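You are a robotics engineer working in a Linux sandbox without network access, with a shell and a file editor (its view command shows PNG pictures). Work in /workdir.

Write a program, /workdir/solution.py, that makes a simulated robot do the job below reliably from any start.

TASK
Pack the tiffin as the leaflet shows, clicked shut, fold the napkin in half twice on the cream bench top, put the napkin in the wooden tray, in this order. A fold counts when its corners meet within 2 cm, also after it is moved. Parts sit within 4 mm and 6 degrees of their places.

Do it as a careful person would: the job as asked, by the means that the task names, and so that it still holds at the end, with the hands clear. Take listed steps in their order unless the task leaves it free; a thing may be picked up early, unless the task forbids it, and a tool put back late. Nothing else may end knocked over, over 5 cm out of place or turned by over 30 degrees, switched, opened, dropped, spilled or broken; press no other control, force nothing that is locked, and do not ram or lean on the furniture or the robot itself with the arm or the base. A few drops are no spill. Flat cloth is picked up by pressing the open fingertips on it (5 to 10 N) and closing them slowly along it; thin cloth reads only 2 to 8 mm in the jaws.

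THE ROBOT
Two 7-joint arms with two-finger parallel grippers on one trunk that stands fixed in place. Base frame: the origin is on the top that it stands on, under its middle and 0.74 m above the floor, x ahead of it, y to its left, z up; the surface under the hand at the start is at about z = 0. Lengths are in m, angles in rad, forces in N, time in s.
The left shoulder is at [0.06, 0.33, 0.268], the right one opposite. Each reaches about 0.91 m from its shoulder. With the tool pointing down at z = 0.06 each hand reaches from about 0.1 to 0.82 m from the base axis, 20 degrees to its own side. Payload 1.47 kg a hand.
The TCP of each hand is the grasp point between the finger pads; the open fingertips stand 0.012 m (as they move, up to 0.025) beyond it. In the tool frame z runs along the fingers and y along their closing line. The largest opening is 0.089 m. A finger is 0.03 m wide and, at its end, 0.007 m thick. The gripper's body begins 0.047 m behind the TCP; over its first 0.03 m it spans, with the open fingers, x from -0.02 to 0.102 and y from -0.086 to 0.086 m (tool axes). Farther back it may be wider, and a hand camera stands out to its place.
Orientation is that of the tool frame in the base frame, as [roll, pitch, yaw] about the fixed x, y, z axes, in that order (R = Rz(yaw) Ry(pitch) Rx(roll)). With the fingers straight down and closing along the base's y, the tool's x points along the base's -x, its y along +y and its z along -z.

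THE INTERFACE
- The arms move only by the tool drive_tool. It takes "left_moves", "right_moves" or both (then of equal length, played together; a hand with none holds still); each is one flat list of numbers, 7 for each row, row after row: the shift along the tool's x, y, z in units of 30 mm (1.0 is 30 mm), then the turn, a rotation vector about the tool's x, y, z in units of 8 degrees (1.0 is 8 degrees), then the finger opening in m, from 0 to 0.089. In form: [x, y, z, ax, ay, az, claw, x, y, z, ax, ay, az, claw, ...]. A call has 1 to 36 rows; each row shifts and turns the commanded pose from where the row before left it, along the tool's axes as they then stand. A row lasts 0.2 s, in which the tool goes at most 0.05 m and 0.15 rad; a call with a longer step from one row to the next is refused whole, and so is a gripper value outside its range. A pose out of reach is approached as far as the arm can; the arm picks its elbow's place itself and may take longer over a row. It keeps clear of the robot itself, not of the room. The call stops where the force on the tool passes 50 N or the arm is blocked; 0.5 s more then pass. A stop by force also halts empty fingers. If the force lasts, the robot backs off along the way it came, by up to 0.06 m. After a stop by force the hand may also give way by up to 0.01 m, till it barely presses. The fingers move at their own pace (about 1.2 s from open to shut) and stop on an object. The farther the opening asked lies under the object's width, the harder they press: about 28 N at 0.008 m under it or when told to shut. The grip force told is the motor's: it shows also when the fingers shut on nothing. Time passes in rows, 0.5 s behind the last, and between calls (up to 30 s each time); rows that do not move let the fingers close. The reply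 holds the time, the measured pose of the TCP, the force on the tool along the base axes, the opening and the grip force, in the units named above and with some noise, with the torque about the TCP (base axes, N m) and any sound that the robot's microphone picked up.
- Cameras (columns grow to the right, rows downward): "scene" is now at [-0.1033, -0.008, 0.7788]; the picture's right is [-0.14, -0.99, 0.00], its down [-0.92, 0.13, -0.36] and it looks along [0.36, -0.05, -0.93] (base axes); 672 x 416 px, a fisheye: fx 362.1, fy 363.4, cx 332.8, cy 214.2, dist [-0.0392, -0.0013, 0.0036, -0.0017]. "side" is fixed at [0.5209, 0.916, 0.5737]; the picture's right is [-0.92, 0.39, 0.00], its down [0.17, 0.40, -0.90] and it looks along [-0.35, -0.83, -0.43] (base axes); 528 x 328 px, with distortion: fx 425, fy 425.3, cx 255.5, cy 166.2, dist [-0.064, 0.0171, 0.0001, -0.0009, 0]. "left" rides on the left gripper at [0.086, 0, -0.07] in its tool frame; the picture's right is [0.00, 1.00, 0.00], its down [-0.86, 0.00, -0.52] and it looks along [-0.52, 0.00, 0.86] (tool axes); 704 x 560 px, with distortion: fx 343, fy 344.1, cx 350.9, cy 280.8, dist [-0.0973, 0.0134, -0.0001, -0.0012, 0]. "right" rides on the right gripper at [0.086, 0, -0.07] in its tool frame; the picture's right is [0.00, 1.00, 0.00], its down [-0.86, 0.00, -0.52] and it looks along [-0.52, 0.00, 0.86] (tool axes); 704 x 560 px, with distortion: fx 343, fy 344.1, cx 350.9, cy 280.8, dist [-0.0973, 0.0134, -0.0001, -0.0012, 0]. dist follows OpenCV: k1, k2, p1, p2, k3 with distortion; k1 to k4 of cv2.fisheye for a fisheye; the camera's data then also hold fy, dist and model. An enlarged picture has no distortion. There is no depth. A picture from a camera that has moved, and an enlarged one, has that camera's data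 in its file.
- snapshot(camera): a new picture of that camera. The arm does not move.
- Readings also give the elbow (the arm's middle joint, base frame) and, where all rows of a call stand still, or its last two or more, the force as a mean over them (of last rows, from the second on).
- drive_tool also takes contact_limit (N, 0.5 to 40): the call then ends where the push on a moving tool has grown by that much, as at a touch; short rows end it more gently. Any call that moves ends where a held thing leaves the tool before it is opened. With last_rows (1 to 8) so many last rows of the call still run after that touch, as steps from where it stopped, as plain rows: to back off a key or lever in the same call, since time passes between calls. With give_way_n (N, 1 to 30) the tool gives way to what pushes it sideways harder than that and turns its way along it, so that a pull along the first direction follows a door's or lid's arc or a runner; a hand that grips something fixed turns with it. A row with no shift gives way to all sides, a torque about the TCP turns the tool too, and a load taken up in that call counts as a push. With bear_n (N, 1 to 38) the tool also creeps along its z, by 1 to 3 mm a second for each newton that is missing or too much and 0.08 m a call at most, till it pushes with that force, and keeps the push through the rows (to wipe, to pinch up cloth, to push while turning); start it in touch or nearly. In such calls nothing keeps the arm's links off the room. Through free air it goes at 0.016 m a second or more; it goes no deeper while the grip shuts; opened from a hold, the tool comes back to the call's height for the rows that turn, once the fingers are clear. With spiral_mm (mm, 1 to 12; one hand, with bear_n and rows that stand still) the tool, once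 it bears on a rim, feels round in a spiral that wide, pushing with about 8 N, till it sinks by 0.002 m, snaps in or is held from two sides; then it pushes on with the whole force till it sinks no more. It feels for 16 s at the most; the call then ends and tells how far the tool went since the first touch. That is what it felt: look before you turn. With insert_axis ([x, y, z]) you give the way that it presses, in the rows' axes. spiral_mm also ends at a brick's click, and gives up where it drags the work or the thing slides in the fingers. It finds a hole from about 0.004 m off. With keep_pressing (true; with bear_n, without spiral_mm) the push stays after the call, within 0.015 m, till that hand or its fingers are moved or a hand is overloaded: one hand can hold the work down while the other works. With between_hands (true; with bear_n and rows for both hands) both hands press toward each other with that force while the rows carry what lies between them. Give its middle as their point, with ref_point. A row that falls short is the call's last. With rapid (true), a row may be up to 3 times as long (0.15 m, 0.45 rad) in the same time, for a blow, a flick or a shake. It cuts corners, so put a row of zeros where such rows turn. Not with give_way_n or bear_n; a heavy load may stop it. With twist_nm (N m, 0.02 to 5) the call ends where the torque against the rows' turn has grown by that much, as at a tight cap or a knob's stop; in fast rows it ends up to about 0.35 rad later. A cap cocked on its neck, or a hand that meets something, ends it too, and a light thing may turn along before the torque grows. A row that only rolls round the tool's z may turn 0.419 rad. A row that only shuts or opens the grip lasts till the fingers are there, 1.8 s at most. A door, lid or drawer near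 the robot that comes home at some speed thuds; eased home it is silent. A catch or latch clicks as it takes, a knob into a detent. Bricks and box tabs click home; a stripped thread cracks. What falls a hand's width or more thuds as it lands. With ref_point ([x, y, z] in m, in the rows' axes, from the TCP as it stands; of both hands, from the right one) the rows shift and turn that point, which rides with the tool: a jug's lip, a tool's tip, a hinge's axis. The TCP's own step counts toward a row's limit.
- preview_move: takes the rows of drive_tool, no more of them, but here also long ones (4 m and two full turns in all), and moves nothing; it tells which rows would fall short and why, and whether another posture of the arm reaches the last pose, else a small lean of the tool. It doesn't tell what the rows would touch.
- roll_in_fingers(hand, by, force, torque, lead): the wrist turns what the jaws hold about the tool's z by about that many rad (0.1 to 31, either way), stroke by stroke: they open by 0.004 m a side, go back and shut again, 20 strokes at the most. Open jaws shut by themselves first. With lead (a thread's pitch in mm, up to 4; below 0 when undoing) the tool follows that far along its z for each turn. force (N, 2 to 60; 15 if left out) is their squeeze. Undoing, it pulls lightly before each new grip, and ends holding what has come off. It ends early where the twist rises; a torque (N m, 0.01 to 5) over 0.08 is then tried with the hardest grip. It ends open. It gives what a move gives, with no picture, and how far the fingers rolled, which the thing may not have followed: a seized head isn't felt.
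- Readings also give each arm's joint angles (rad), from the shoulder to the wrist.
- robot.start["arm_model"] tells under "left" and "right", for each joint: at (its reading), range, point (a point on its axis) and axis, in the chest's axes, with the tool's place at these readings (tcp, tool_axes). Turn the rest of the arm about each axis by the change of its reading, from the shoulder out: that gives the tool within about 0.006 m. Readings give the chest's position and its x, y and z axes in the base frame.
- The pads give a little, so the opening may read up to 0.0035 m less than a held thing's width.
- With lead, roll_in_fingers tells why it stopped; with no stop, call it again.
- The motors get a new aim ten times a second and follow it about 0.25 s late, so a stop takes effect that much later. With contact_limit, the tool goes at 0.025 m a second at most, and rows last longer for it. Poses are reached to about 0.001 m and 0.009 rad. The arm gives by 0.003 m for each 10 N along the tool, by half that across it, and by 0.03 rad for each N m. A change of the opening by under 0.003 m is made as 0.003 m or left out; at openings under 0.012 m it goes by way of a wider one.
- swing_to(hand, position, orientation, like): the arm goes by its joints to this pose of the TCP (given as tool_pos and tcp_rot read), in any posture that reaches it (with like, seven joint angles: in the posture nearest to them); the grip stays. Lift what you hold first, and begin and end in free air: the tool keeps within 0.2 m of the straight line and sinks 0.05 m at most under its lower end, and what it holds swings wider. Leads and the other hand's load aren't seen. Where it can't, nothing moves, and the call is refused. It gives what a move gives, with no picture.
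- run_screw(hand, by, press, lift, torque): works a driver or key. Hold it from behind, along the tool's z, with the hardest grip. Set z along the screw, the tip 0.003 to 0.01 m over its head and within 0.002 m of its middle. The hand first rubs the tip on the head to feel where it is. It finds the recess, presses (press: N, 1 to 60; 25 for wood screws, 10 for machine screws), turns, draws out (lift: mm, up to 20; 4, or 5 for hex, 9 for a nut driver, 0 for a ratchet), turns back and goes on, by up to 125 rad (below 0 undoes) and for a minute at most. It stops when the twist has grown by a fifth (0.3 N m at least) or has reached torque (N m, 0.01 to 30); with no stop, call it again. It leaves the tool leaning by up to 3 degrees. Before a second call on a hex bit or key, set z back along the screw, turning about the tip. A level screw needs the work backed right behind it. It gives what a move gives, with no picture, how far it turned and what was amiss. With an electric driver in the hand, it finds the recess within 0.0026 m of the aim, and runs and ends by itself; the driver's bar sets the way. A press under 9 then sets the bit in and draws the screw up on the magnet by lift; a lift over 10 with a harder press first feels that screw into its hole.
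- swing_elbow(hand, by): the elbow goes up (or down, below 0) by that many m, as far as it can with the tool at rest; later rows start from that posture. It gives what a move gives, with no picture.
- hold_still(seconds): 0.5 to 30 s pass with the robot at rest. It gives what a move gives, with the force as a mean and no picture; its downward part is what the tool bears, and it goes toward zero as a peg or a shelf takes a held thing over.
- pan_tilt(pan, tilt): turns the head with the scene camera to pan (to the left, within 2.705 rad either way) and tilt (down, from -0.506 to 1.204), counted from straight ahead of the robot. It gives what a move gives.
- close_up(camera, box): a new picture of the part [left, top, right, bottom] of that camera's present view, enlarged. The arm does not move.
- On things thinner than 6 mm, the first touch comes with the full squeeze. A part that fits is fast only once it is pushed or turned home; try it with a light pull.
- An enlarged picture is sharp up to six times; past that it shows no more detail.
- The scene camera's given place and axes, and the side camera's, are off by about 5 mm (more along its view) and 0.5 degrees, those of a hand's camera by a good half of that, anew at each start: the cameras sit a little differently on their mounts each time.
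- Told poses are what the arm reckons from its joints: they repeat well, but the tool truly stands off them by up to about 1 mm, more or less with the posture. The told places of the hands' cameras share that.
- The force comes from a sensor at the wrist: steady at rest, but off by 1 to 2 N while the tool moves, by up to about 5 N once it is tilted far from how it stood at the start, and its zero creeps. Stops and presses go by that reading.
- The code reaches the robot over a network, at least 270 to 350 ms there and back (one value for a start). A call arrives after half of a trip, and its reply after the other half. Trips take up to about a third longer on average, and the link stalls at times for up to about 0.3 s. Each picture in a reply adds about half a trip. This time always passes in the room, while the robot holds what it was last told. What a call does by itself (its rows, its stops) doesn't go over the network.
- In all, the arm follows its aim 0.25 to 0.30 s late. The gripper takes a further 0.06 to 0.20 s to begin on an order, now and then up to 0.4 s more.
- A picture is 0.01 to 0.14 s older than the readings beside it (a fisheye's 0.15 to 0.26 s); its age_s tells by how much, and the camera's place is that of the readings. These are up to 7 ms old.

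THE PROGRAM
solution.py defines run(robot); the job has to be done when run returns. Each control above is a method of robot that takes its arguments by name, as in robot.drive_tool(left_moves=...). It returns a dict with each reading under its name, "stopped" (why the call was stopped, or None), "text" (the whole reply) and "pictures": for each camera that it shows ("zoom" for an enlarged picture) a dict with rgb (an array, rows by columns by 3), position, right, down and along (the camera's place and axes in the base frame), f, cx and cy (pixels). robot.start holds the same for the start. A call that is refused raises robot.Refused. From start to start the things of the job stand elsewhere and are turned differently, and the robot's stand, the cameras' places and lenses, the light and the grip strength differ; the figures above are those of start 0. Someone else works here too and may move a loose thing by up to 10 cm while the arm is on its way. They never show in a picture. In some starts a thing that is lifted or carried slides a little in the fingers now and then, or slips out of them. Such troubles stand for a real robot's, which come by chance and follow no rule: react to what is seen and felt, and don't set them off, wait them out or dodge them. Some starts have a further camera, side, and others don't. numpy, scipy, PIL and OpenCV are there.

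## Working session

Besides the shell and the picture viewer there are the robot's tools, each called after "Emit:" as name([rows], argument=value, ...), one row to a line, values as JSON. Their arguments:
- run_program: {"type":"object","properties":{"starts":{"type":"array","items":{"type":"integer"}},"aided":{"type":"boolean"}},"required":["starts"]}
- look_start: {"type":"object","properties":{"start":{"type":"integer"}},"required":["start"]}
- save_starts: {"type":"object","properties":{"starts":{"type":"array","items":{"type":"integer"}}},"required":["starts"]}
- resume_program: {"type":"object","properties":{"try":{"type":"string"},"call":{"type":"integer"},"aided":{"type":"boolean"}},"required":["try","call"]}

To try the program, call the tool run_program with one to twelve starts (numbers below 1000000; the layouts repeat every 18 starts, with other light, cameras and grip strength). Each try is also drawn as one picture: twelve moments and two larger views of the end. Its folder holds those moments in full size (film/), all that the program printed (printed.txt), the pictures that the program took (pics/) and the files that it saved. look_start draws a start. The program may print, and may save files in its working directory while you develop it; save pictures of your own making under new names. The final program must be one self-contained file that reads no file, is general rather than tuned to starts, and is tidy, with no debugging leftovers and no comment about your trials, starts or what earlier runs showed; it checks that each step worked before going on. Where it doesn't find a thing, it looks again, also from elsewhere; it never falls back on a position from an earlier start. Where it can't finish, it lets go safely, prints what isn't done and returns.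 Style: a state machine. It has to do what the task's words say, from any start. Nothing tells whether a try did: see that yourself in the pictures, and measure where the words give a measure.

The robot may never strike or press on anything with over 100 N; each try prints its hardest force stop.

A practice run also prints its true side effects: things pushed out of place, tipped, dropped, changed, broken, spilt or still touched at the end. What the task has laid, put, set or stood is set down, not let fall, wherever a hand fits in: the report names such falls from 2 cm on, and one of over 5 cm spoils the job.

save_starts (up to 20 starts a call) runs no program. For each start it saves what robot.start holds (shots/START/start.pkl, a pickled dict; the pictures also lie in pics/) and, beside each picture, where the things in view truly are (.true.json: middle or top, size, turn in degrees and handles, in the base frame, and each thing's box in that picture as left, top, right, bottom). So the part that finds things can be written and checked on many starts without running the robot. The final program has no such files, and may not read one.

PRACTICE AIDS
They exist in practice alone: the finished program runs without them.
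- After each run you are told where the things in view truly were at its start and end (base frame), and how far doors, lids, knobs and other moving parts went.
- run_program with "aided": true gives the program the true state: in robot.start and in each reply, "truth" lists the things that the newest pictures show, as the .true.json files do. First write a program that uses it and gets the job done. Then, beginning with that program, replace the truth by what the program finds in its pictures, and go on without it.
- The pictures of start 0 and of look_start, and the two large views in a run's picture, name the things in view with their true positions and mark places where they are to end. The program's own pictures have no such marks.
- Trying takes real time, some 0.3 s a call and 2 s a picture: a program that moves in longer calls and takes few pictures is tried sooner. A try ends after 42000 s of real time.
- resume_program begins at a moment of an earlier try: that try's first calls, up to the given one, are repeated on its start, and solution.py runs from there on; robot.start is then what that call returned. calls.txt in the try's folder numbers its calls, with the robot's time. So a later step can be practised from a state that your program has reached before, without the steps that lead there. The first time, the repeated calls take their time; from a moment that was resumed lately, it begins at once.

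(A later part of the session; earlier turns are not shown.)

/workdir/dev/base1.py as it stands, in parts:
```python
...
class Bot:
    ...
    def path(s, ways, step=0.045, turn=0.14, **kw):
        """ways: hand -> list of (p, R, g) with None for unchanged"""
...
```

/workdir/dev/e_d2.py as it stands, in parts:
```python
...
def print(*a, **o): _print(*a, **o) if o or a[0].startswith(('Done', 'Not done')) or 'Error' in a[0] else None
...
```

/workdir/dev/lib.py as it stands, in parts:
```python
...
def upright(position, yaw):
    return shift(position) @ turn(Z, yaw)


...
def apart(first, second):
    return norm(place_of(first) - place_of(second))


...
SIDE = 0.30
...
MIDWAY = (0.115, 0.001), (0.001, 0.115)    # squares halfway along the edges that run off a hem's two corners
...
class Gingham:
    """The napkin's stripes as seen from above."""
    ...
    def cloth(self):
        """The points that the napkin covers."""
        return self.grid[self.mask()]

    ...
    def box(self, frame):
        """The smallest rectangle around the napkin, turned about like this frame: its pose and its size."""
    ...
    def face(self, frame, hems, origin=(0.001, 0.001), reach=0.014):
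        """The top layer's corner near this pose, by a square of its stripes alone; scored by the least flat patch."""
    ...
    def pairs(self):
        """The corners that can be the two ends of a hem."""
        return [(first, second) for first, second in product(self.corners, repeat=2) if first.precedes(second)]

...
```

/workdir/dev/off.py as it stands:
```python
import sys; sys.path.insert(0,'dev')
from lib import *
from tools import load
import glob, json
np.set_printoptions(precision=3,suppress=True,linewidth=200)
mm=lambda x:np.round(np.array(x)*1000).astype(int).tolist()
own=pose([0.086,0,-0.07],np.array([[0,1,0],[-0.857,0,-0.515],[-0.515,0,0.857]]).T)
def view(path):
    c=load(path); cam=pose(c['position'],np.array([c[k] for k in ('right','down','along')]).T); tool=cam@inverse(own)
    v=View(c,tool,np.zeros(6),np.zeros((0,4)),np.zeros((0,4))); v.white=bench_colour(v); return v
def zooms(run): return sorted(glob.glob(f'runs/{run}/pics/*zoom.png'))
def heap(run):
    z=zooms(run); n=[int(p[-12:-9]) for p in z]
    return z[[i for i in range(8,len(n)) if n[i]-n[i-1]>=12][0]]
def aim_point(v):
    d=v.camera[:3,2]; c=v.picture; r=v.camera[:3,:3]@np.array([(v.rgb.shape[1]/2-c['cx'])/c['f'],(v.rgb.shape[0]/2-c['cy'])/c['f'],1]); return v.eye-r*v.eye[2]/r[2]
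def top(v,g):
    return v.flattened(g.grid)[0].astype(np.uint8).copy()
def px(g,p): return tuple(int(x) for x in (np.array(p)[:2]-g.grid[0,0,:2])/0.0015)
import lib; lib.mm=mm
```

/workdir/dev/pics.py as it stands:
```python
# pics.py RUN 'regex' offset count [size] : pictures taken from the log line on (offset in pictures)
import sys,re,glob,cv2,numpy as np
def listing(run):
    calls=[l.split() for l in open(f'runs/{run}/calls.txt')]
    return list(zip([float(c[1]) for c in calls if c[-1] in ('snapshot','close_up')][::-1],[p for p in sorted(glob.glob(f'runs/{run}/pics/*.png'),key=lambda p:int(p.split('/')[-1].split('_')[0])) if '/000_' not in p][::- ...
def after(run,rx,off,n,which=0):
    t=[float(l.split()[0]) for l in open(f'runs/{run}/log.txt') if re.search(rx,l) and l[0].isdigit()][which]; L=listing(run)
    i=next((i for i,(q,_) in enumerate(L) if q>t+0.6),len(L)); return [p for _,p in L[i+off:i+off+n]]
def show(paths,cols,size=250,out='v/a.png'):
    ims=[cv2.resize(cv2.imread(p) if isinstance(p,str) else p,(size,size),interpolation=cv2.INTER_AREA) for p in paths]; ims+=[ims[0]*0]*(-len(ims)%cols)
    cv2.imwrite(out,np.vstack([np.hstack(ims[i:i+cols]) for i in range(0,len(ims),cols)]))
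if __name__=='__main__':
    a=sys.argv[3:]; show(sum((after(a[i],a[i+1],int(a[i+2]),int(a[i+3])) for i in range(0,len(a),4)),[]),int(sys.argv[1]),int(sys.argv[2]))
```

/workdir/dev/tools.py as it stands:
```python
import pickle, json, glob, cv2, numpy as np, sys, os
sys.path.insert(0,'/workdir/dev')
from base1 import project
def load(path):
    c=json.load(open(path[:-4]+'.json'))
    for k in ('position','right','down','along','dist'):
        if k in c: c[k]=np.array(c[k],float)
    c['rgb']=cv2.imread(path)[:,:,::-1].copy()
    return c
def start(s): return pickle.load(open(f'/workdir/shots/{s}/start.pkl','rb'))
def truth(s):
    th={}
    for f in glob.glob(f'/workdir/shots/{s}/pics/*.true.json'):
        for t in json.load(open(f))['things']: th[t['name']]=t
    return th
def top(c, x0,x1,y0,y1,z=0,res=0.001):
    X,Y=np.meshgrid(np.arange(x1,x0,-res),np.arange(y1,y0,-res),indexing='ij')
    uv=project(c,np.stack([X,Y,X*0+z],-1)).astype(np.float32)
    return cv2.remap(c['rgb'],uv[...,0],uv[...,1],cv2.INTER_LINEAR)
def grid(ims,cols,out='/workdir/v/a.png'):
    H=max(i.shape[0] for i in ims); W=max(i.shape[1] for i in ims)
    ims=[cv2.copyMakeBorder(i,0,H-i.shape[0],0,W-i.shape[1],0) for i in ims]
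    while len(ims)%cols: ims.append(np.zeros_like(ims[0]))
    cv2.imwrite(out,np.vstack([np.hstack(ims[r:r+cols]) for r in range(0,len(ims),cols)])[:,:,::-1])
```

View /workdir/v/a.png

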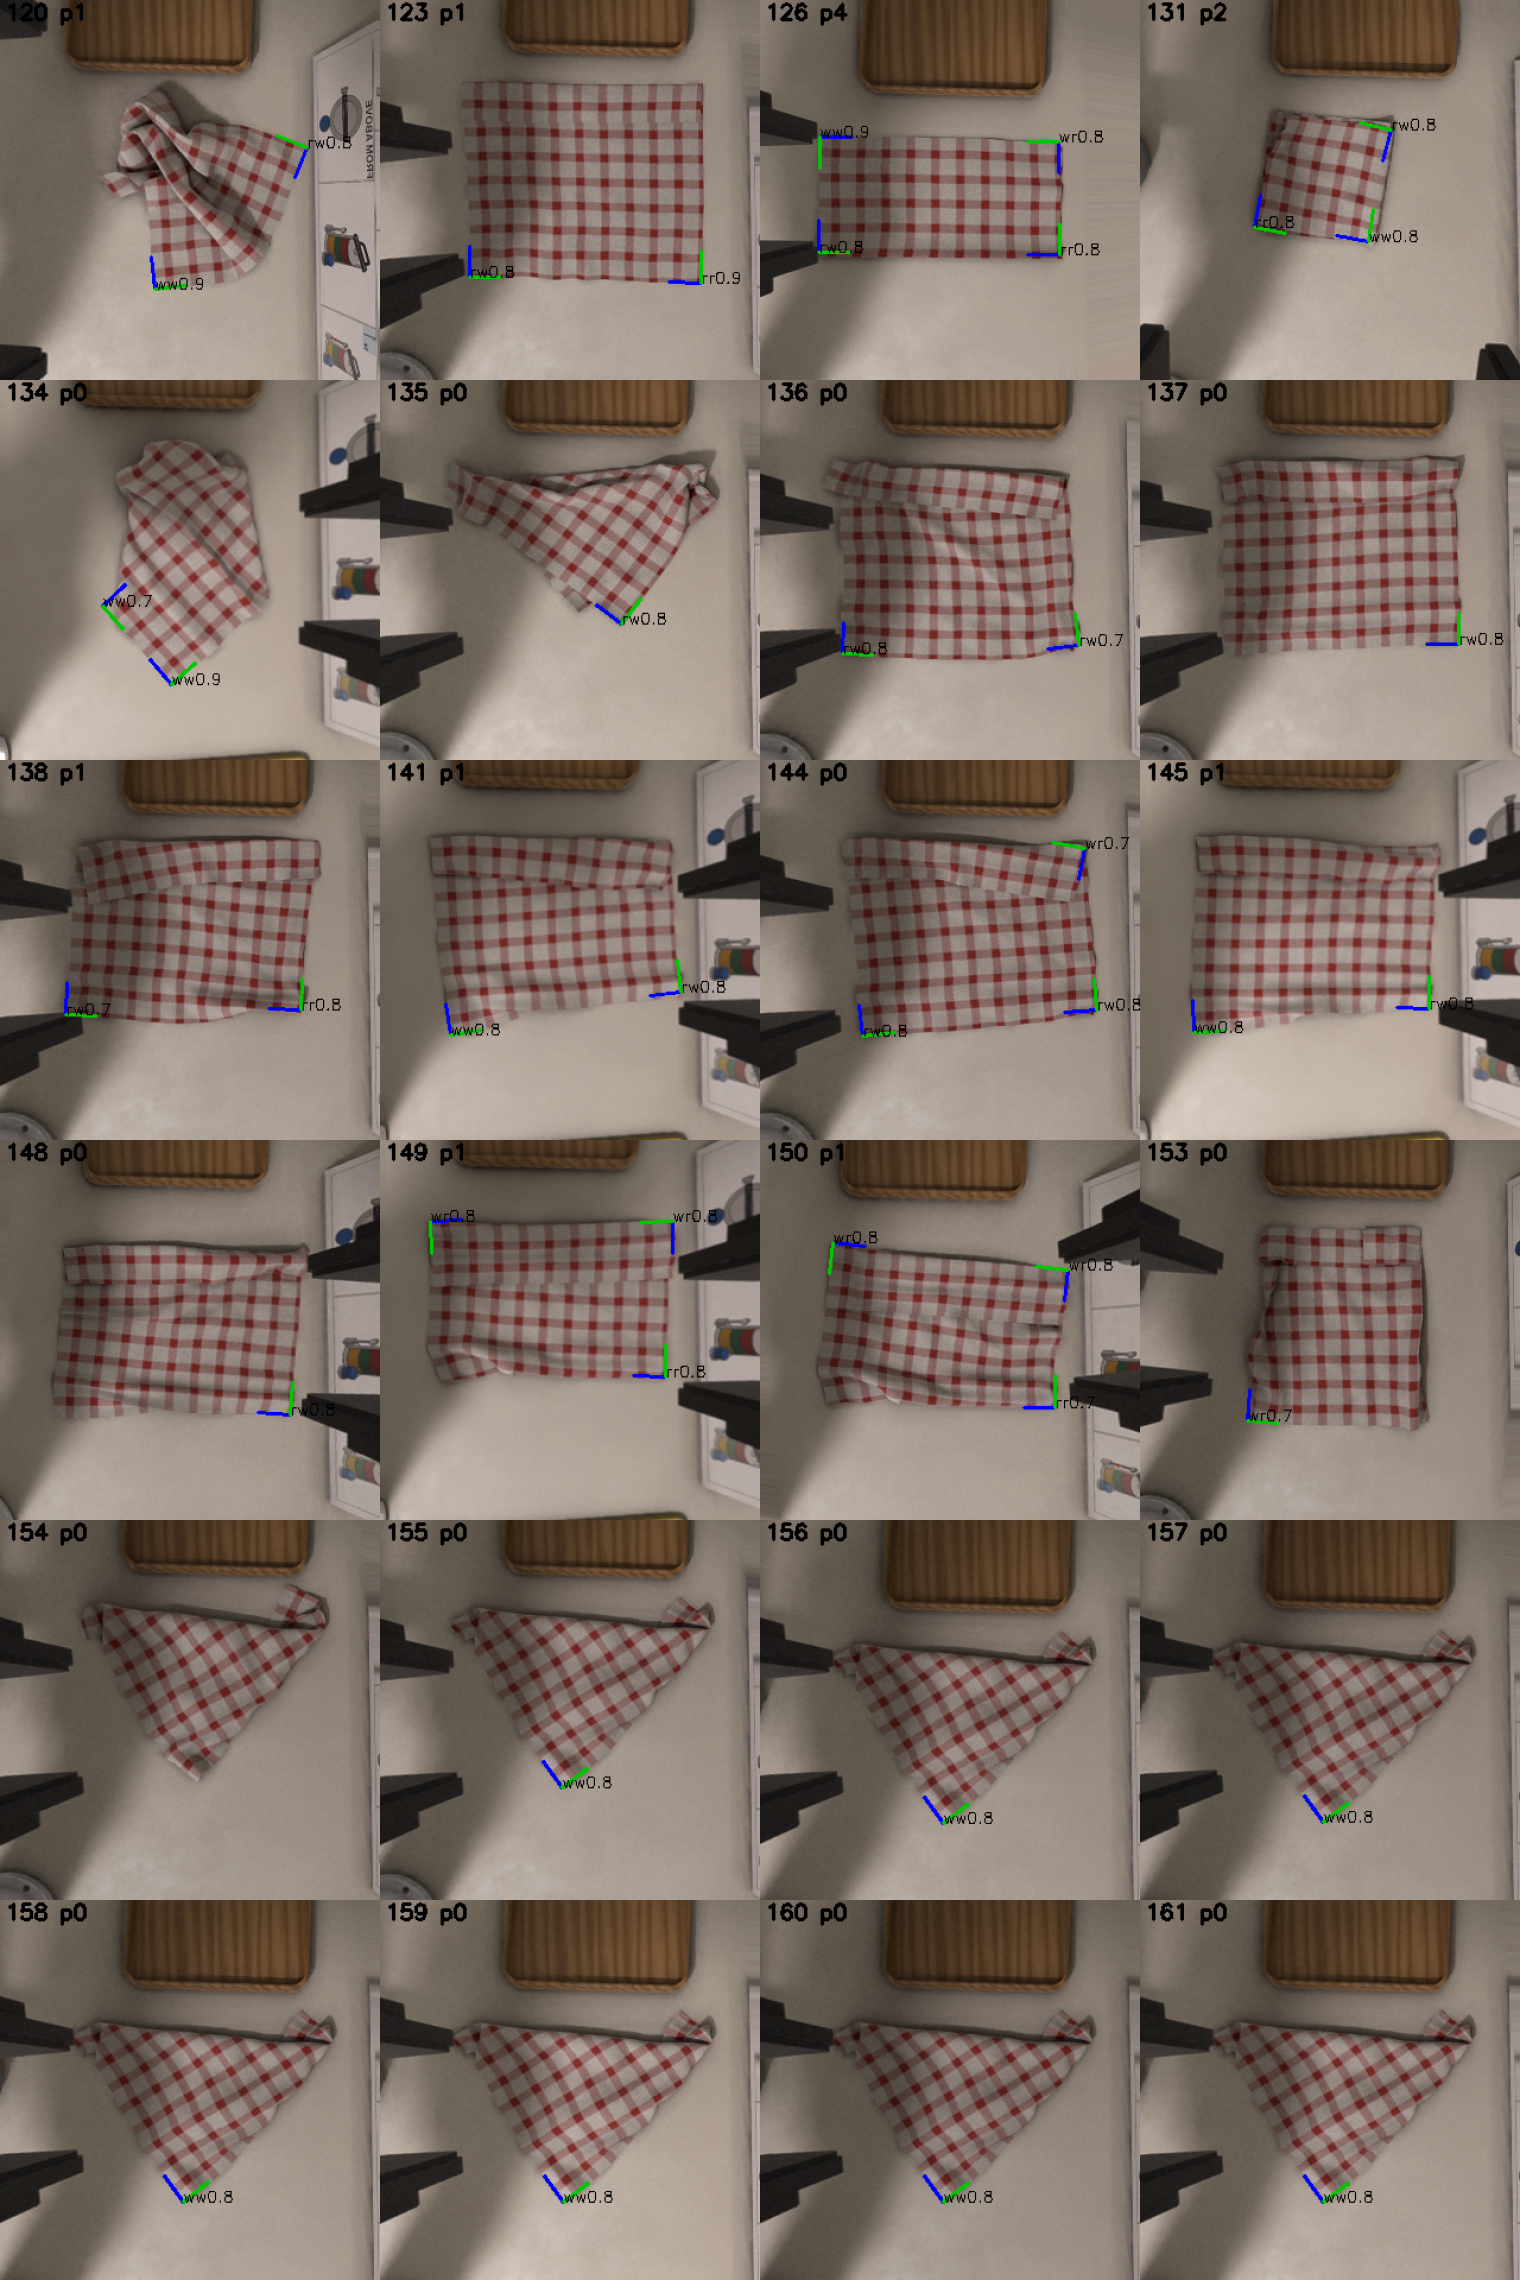

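```bash
cd /workdir && cat dev/t76.py | head -30; python3 dev/t76.py 130 127 126 2>&1 | cut -c1-220; python3 - <<'E'
import sys; sys.path.insert(0,'dev')
from pics import *
L=listing('133_start113')
show([L[130][1],L[126][1]],2,750)
E
```

```text
import re,glob,sys,numpy as np
for f in sorted(sum([glob.glob(f'runs/{r}_start*/log.txt') for r in sys.argv[1:]],[])):
    t=open(f).read(); run=f.split('/')[1]; st=int(run.split('start')[1])
    i=t.find(' strip ')
    if i<0: continue
    site=re.findall(r'site (\[\S+ \S+\] -?\d+ \(.*\))',t[:i])[-1]; t=t[i:]
    sp=re.search(r'site (-?1) (\[.*?\])',t)
    if not sp: continue
    strip=np.array(eval(re.search(r'true (\[\[.*\]\])',t)[1])); t=t[sp.start():]
    sights=re.findall(r'sight \S+ (\[.*?\])',t)[:3]; w=re.search(r' w (\[.*?\])',t)
    qs=re.findall(r'quarter (\[.*?\]) beyond (\[.*?\]).* true (\[\[.*\]\]) (\d+)',t)
    if not qs: continue
    c=np.array(eval(qs[0][2])); e=np.array(eval(qs[-1][2]))
    def rel(c): return ' '.join(f'{x:3d},{y:3d}' for x,y in (c[[0,3,2]]-c[1])[:,:2])+f' z{c[0,2]-c[1,2]:2d}'
    print(run[:3],f'{st:3d} L{st%18:<2d}',site.replace(' ',''),sp[1],sp[2].replace(' ',','),' '.join(s.replace(' ','') for s in sights),w[1].replace('0.00','').replace(' ',''),'|',rel(c),qs[0][3],'| end',rel(e),qs[-1][3])
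126  54 L0  [305,-223]-90(-1,-1) 1 [0.2,0.2] [0,-1] [0,-2] [3,3] [36,31] |  -4, -3  -9, -7  -6, -1 z10 11 | end   5,  0  -3, -4  -4,  0 z11 13
126  57 L3  [275,-69]-90(-1,-1) 1 [0.2,0.2] [-2,-2] [2,-2] [-5,0] [27,75] |   1,-10  -5,-11  -6, -6 z 7 12 | end   9, -7   0, -8  -2, -3 z 9 15
126  59 L5  [305,-56]-90(-1,-1) 1 [0.2,0.2] [0,-4] [0,-1] [-8,6] [28,32] |   0,-11 -10, -9  -8, -5 z13 17 | end   9, -8   0, -6  -2, -3 z13 18
126  61 L7  [275,-83]-100(-1,-1) 1 [0.2,0.2] [0,-3] [-3,-1] [-2,-1] [37,28] |  -1,-14  -5,-17  -6, -4 z 8 18 | end   5,-13  -1,-15  -3, -2 z 8 16
126  66 L12 [275,-105]-90(-1,-1) 1 [0.2,0.2] [-1,-3] [1,-2] [-7,3] [36,27] |  -4, -5 -10, -6  -7, -6 z 9 13 | end   6, -2  -2, -1  -4, -3 z10 13
126  69 L15 [305,-46]-90(1,1) 1 [0.2,0.2] [-1,-5] [2,-3] [-5,1] [35,32] |  -4, -4  -9, -7  -7, -5 z10 12 | end   5, -4  -3, -4  -5, -2 z11 14
126  71 L17 [275,-17]-80(1,1) 1 [0.2,0.2] [1,-5] [3,-2] [-5,3] [32,32] |  -4, -5  -8, -7  -5, -6 z 8 11 | end   5, -5  -1, -5  -2, -5 z 8 11
127  64 L10 [305,-267]-90(1,-1) 1 [0.2,0.2] [3,-1] [0,-2] [-5,-3] [32,32] |  -3,  3  -7, -6  -5, -1 z 3 10 | end   4,  4  -1, -3  -3,  0 z 3 9
127  67 L13 [275,-88]-100(-1,-1) 1 [0.2,0.2] [2,-3] [0,-1] [-7,5] [27,32] |  16,  9  -8,-12  -9, -4 z 2 32 | end  16,  9  -8,-12  -9, -4 z 2 32
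127  68 L14 [275,-79]-90(-1,-1) 1 [0.2,0.2] [1,-3] [1,-2] [-7,1] [35,59] |   4, -9  -1,-14  -4, -6 z10 16 | end   9, -8   3,-10  -2, -3 z12 17
127  72 L0  [305,-230]-90(-1,-1) 1 [0.2,0.2] [0,-2] [2,-2] [-5,0] [36,32] |   0, -1  -9, -4  -6, -1 z12 13 | end   6, -1  -3, -4  -2, -2 z12 14
127  73 L1  [290,-188]-90(-1,-1) 1 [0.2,0.2] [-2,-6] [0,-2] [-2,3] [32,32] |  -1, -4 -12, -4  -7, -1 z 6 13 | end   5, -4  -5, -4  -4, -1 z 6 11
127  74 L2  [275,-71]-90(-1,-1) 1 [0.2,0.2] [1,-4] [0,-1] [-9,4] [61,29] |   8,-24  -5,-19  -8, -2 z 9 28 | end   8,-24  -5,-19  -8, -2 z 9 28
127  78 L6  [290,-185]-90(-1,-1) 1 [0.2,0.2] [-4,-4] [0,0] [-6,1] [36,32] |  -3, -1  -8, -5  -8, -2 z11 12 | end   2,  0  -4, -2  -5,  0 z11 12
127  80 L8  [275,-79]-90(-1,-1) 1 [0.2,0.2] [3,-2] [1,-1] [-7,1] [32,32] |   7,-17  -2,-18  -5, -5 z13 23 | end  13,-13   3,-14  -2, -2 z14 23
127  88 L16 [260,-84]-90(-1,-1) 1 [0.1,0.3] [-1,-4] [-1,-1] [-5,5] [29,29] |  -3, -9  -5, -7  -8, -1 z 2 10 | end   5, -9   0, -7  -4, -1 z 4 12
130 101 L11 [305,-235]-90(-1,-1) 1 [0.2,0.2] [0,-4] [0,-2] [-8,5] [36,6] | -14,  3 -18, -2  -9, -3 z11 18 | end  -4,  5 -10,  2  -6, -1 z 9 11
130 103 L13 [290,-82]-100(-1,-1) 1 [0.2,0.2] [-3,-4] [1,0] [-10,4] [37,3] |  -4, -3 -12, -6  -6, -7 z 5 14 | end   0, -2  -8, -2  -5, -3 z 5 10
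130  90 L0  [305,-222]-90(-1,-1) 1 [0.2,0.2] [0,-4] [2,-3] [-6,0] [36,26] |  -4,  2 -10,  0  -8, -1 z 9 12 | end   1,  2  -5,  1  -4,  0 z 9 9
130  91 L1  [305,-266]-90(-1,-1) 1 [0.2,0.2] [2,-4] [0,-2] [-6,-1] [0.01,32] |  -8,  0  -8, -3  -9,  1 z 7 11 | end   0, -2  -5, -1  -5,  1 z 7 9
130  92 L2  [305,-64]-90(-1,-1) 1 [0.2,0.2] [1,-6] [1,-2] [-7,4] [4,31] |  -4, -3  -8,  1  -6, -3 z10 11 | end   3, -3  -2,  1  -2, -2 z10 11
130  93 L3  [305,-67]-90(-1,-1) 1 [0.2,0.2] [-1,-3] [0,-2] [-3,-2] [29,36] |  -3, -1  -7, -3  -3, -7 z 4 8 | end   2, -1  -3, -2  -1, -5 z 5 6
130  94 L4  [290,-178]-90(-1,-1) 1 [0.2,0.2] [3,-2] [0,-2] [-8,2] [36,32] |  -1, -3  -8, -1  -6, -2 z 7 9 | end   6, -1  -4,  0  -5, -2 z 7 13
130  97 L7  [275,-84]-100(-1,-1) 1 [0.2,0.2] [-1,-1] [0,-2] [-6,2] [4,32] |  -3, -8  -7, -9  -6, -4 z 9 12 | end   3, -7  -2, -6  -4, -3 z 8 11
130  99 L9  [290,-65]-90(-1,-1) 1 [0.2,0.2] [-2,-3] [0,-2] [0,3] [35,81] |   1, -1  -7, -4  -5, -4 z 9 12 | end   8,  2  -1,  1   0,  0 z 9 12
```

View /workdir/v/a.png

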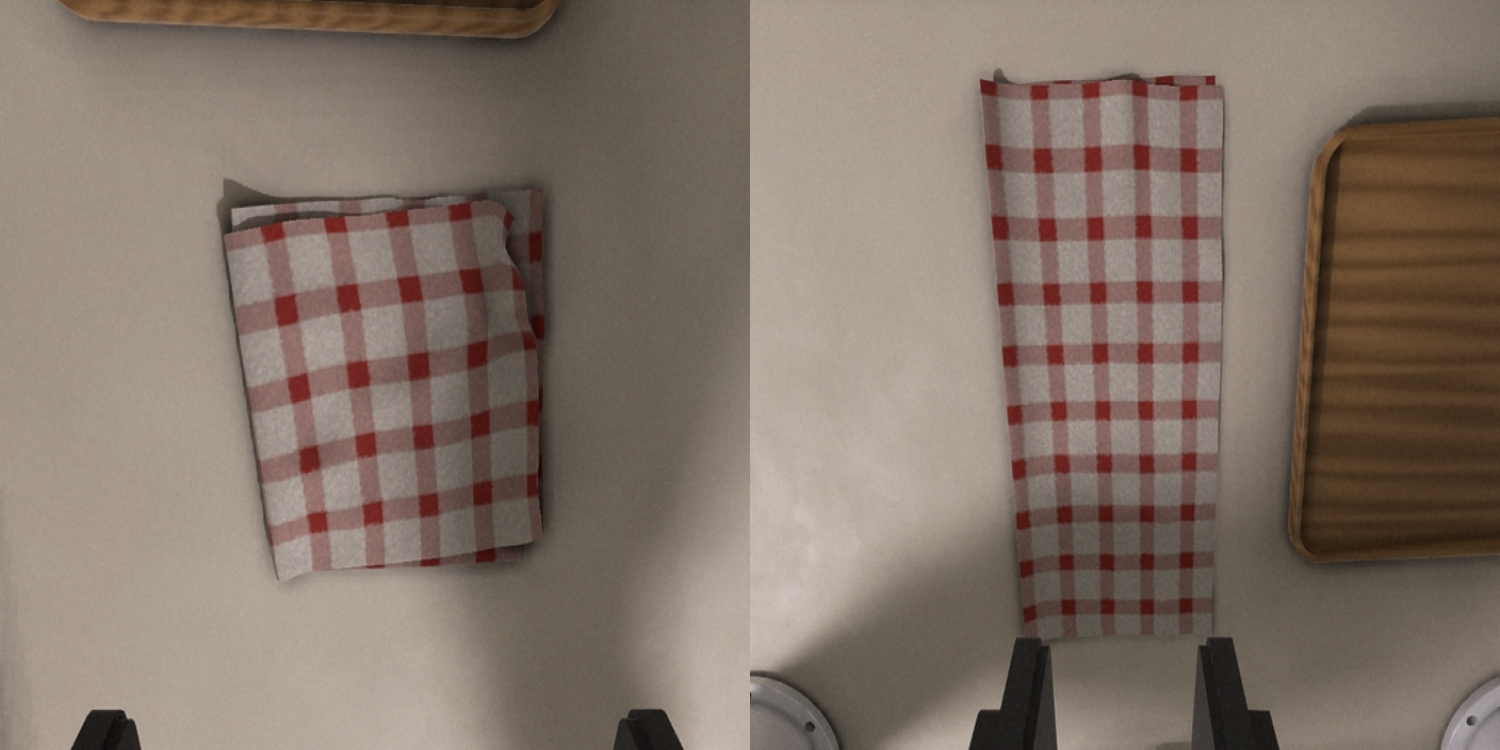

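```bash
cd /workdir && cat > dev/t91.py <<'E'
from off import *
from pics import listing, show
run=sys.argv[1]; L=listing(run)
for i in map(int,sys.argv[2:]):
    v=view(L[i][1]); g=Gingham(v,aim_point(v),0.27); box,size=g.box(upright((0,0),-np.pi/2))
    area=len(g.cloth())*0.0015**2
    print(i,mm(size),round(area/size.prod(),2),mm(area/SIDE),[(mm(apart(p[0].pose,p[1].pose)),np.round([g.face(c.pose,c.hems,o).score for c,o in zip(p,MIDWAY)],2).tolist()) for p in g.pairs()])
E
python3 dev/t91.py 133_start113 123 126 134 135 136 137 138 141 144 145 148 149 150 153 154; for f in runs/12[567]_*/log.txt runs/130_*/log.txt; do awk '/ strip /{print n; exit} / hang /{n++}' $f; done | tr '\n' ' '
```

```text
123 [248, 298] 0.99 243 [(293, [0.8500000238418579, 0.8500000238418579])]
126 [151, 304] 0.99 150 [(146, [0.8799999952316284, 0.8999999761581421]), (144, [0.8899999856948853, 0.8600000143051147]), (302, [0.5799999833106995, 0.4399999976158142]), (304, [0.07000000029802322, 0.029999999329447746])]
134 [289, 183] 0.77 136 []
135 [190, 325] 0.61 126 []
136 [249, 296] 0.94 230 []
137 [236, 294] 0.98 227 []
138 [230, 311] 0.93 220 [(297, [-0.11999999731779099, 0.6200000047683716])]
141 [237, 299] 0.9 214 [(296, [0.8700000047683716, 0.11999999731779099])]
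144 [247, 299] 0.94 232 []
145 [240, 301] 0.91 219 [(299, [0.8600000143051147, 0.6200000047683716])]
148 [216, 307] 0.93 205 []
149 [197, 305] 0.96 193 [(196, [0.7200000286102295, 0.7200000286102295])]
150 [195, 299] 0.93 182 [(175, [0.6299999952316284, 0.6800000071525574])]
153 [248, 219] 0.93 168 []
154 [241, 269] 0.56 121 []
2 2 2 2 2 2 2 2 2 2 2 2 2 2 2 2 2 2 2 2 2 2 2 2 2 2 2 2 2 2 2 2 2 2 2 2 
```

```bash
cd /workdir && cat dev/ed.py; cat dev/e_d2.py; cat dev/e_d.py; cat dev/x_common.py; nproc
```

```text
def sub(path, old, new, count=1):
    s = open(path).read(); assert old in s, (path, old); open(path, 'w').write(s.replace(old, new, count))
def cut(path, a, b, new):
    s = open(path).read(); i = s.index(a); j = s.index(b, i) if b else len(s); open(path, 'w').write(s[:i] + new + s[j:])
B, V, H, M, EY, F, T, G, S, P, N = ('/workdir/src/' + n + '.py' for n in '10_base 20_see 25_shapes 30_move 35_eyes 40_find 42_things 45_gingham 50_scout 55_pack 60_napkin'.split())

# a few injected drops in each start, no napkin
STATS = False
def DROPS(dice): return {'spoon': 1, 'carrier': 1} | dict.fromkeys([PARTS[i].name for i in (dice.integers(3), 3 + dice.integers(2), 5 + dice.integers(2), 7 + dice.integers(2))], 1)
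_hook2, _print = hook, print
def print(*a, **o): _print(*a, **o) if o or a[0].startswith(('Done', 'Not done')) or 'Error' in a[0] else None
def hook(job, robot):
    s = _hook2(job, robot); job.first_fold = None
    return s

# drop injection: DROPS = how often each part is let go in mid carry
TRUE = {'cover': 'steel cover', 'handle': 'carrying handle', 'spoon': 'tiffin spoon', 'carrier': 'tiffin carrier'}
DROPS = dict.fromkeys(NAMED, 2) | {'spoon': 1, 'handle': 1, 'carrier': 0}
STATS = True
_hook = hook
def hook(job, robot):
    s = _hook(job, robot); m, p, k = job.mover, job.packer, job.scout
    dice = np.random.default_rng(START); left = dict(DROPS) if not callable(DROPS) else DROPS(dice); carry, rows = p.carry, m.rows
    def dropping(arm, errand, low=False):
        name = errand.part.name
        if not left.get(name): return carry(arm, errand, low)
        def cut(some, **o):
            m.rows = rows; way = some[arm]; n = int(dice.integers(0, max(1, min(len(way) - 1, 13)))); left[name] -= 1
            z = (way[n][0] @ p.held)[2, 3]
            with suppress(Setback): rows({arm: way[:n] + [(g, min(max(arm.width + 0.004, 0.012), OPEN)) for g, _ in way[n:n + 3]]})
            m.call('hold_still', seconds=1); job.eyes.look(arm.name); t = s.t[TRUE.get(name, name)]
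            job.note('DROP', name, f'row {n}/{len(way)} from', mm(z), 'to', mm(t['centre']), 'foot', mm(t['foot_top_z'][0]), 'tilt', t['tilt'], 'hand', mm(place_of(arm.pose)))
            raise Slipped('it slipped out of the fingers')
        m.rows = cut
        try: return carry(arm, errand, low)
        finally: m.rows = rows
    p.carry = dropping
    if STATS:
        pack = p.pack
        def packing(part, failures):
            t = s.t.get(TRUE.get(part.name, part.name))
            if part.base and part.base not in k.seated and not left[part.name] or failures > 4 or part.nests and not left[part.name] and any(q.name not in k.seated for q in PARTS[:min(PARTS.index(part), 3)]):
                return job.note('SKIP', part.name)
            if failures and part.name not in k.places and part.name in p.tried and part.name not in p.clicked:
                try: k.search([part], np.array(t['centre']) * [1, 1, 0]) if part is not SPOON and (t['tilt'] < 50 or part is HANDLE) else k.search([], np.array(t['centre']) * [1, 1, 0])
                except Setback: pass
                t = s.t[TRUE.get(part.name, part.name)]
                if part.name not in k.places:
                    m.room.tubes[part.name] = [tube((*t['centre'][:2], t['foot_top_z'][1]), getattr(part, 'radius', 0.05))]
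                    return job.note('LOST', part.name, mm(t['centre']), t['tilt'], t['yaw'], 'call', s.n)
            return pack(part, failures)
        p.pack = packing
        job.first_fold = None
    return s

import os
np.set_printoptions(precision=3, suppress=True, linewidth=200)
class Spy:
    def __init__(self, m, robot):
        self.t = {t['name']: t for t in robot.start.get('truth', [])}; self.m = m; call = m.call; self.n = 0
        def spy(control, **kw):
            try: r = call(control, **kw)
            except Setback as why: print('REFUSED', str(why)[:250], *([mm(kw['position']), np.round(kw['like'], 2), 'from', mm(place_of(m.arms[kw['hand'] == 'right'].pose)), np.round(m.arms[kw['hand'] == 'right'].joints, 2)] if 'like' in kw else []), file=open('log.txt', 'a')); raise
            self.n += 1
            if r.get('stopped') and 'spiral_mm' not in kw and ('contact_limit' not in kw or max(norm(a.force) for a in m.arms) > 15): print('STOPPED', self.n, control, r['stopped'][:120], [(mm(place_of(a.pose)), np.round(a.force).tolist()) for a in m.arms], file=open('log.txt', 'a'))
            for t in r.get('truth', []): self.t[t['name']] = t
            if 'time_s' in r: self.time = r['time_s']
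            self.text = r['text']
            return r
        m.call = spy
    def corners(self, cam='scene'):
        self.m.call('snapshot', camera=cam); return np.array(self.t['napkin']['own_corners'])
def spread(c): return norm(c[:, None] - c).max()
def mm(x): return np.round(np.array(x) * 1000).astype(int).tolist()
START = int(os.getcwd().split('start')[-1]) if 'start' in os.getcwd() else 0
def room_from_truth(room, t, packed=True):
    k = t['tiffin carrier']; C = upright([*k['centre'][:2], 0], k['yaw']*DEG) @ shift([-0.011, 0.022, 0])
    f = lambda x, y: tuple(apply(C, [x, y, 0])[:2])
    T = lambda x, y, r, z: tube((*f(x, y), z), r)
    room.tubes['carrier'] = [T(0, 0, 0.058, 0.008), T(0, -0.0785, 0.023, 0.012), T(0.0744, 0, 0.013, 0.037), T(0.0507, 0, 0.007, 0.155), T(-0.0507, 0, 0.007, 0.155)]
    room.tubes['tiffin'] = [T(0, 0, 0.06, 0.185), T(0, -0.0785, 0.023, 0.045), T(0.0744, 0, 0.015, 0.125)]
    k = t['napkin tray']; room.tray = upright([*k['top'][:2], 0], k['yaw']*DEG)
    k = t.get('yellow chopping board', {'centre': [0.35, 0.475] if t.get('tiffin spoon', {'centre': [1]})['centre'][0] > 0.18 else [0.3, 0.525], 'yaw': -90}); room.board = upright([*k['centre'][:2], 0], (k['yaw']+90)*DEG)
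    k = t['leaflet']; room.leaflet = upright([*k['centre'][:2], 0], (k['yaw']+90)*DEG) @ shift([-0.0965, 0, 0])
    room.right = min(-0.44, room.tray[1, 3] - 0.18); room.front = t['cream bench top']['top'][0] + 0.38
    return C
def why(m, arm, goals, width, ignore=(), partner=NOBODY):
    goals = in_pieces([goals], 0.1, 0.6)[0]; out = []
    for swing in (0, 1, -1):
        joints = arm.seeds(goals[0][None], swing)
        for n, g in enumerate(goals):
            joints, ok = arm.solve(g[None], joints)
            if not ok[0]: out.append(f'ik@{n}/{len(goals)} {np.round(joints[0], 1)}'); break
            column, upper, fore, _, hand = arm.balls(joints[0], width); links = np.vstack([upper, fore])
            terms = dict(hand=m.room.gap(hand, ignore), links=m.room.gap(links) - 0.01, self=ball_gap(hand, np.vstack([column, upper, MAST])) - 0.012, mast=ball_gap(links, MAST) - 0.015, fore=ball_gap(fore, column) + 0.01, partner=ball_gap(np.vstack([links, hand]), partner) - 0.016)
            k = min(terms, key=terms.get)
            if terms[k] < 0: out.append(f'{k}{mm(terms[k])}@{n}/{len(goals)}'); break
        else: return 'ok'
    return ','.join(out)
def setup(robot):
    m = Mover(robot); s = Spy(m, robot); e = Eyes(m); f = Folder(m, e)
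    room_from_truth(m.room, s.t)
    def note(*a):
        c = s.corners() if a[0] in ('back', 'over', 'done', 'done2', 'hung', 'done3') else None
        if c is not None:
            c = apply(inverse(f.sheet), c)
            if a[0] in ('hung', 'done3'): c = c - c.mean(0)
        print(*a, *([] if c is None else [str(mm(c)).replace(' ', '')]), *([mm(spread(c))] if a[0] in ('done2', 'done3') else []), end='\n' if a[0] in ('done', 'done2', 'done3') else '; ')
        return c
    f.note = note
    return m, s, e, f
2
```

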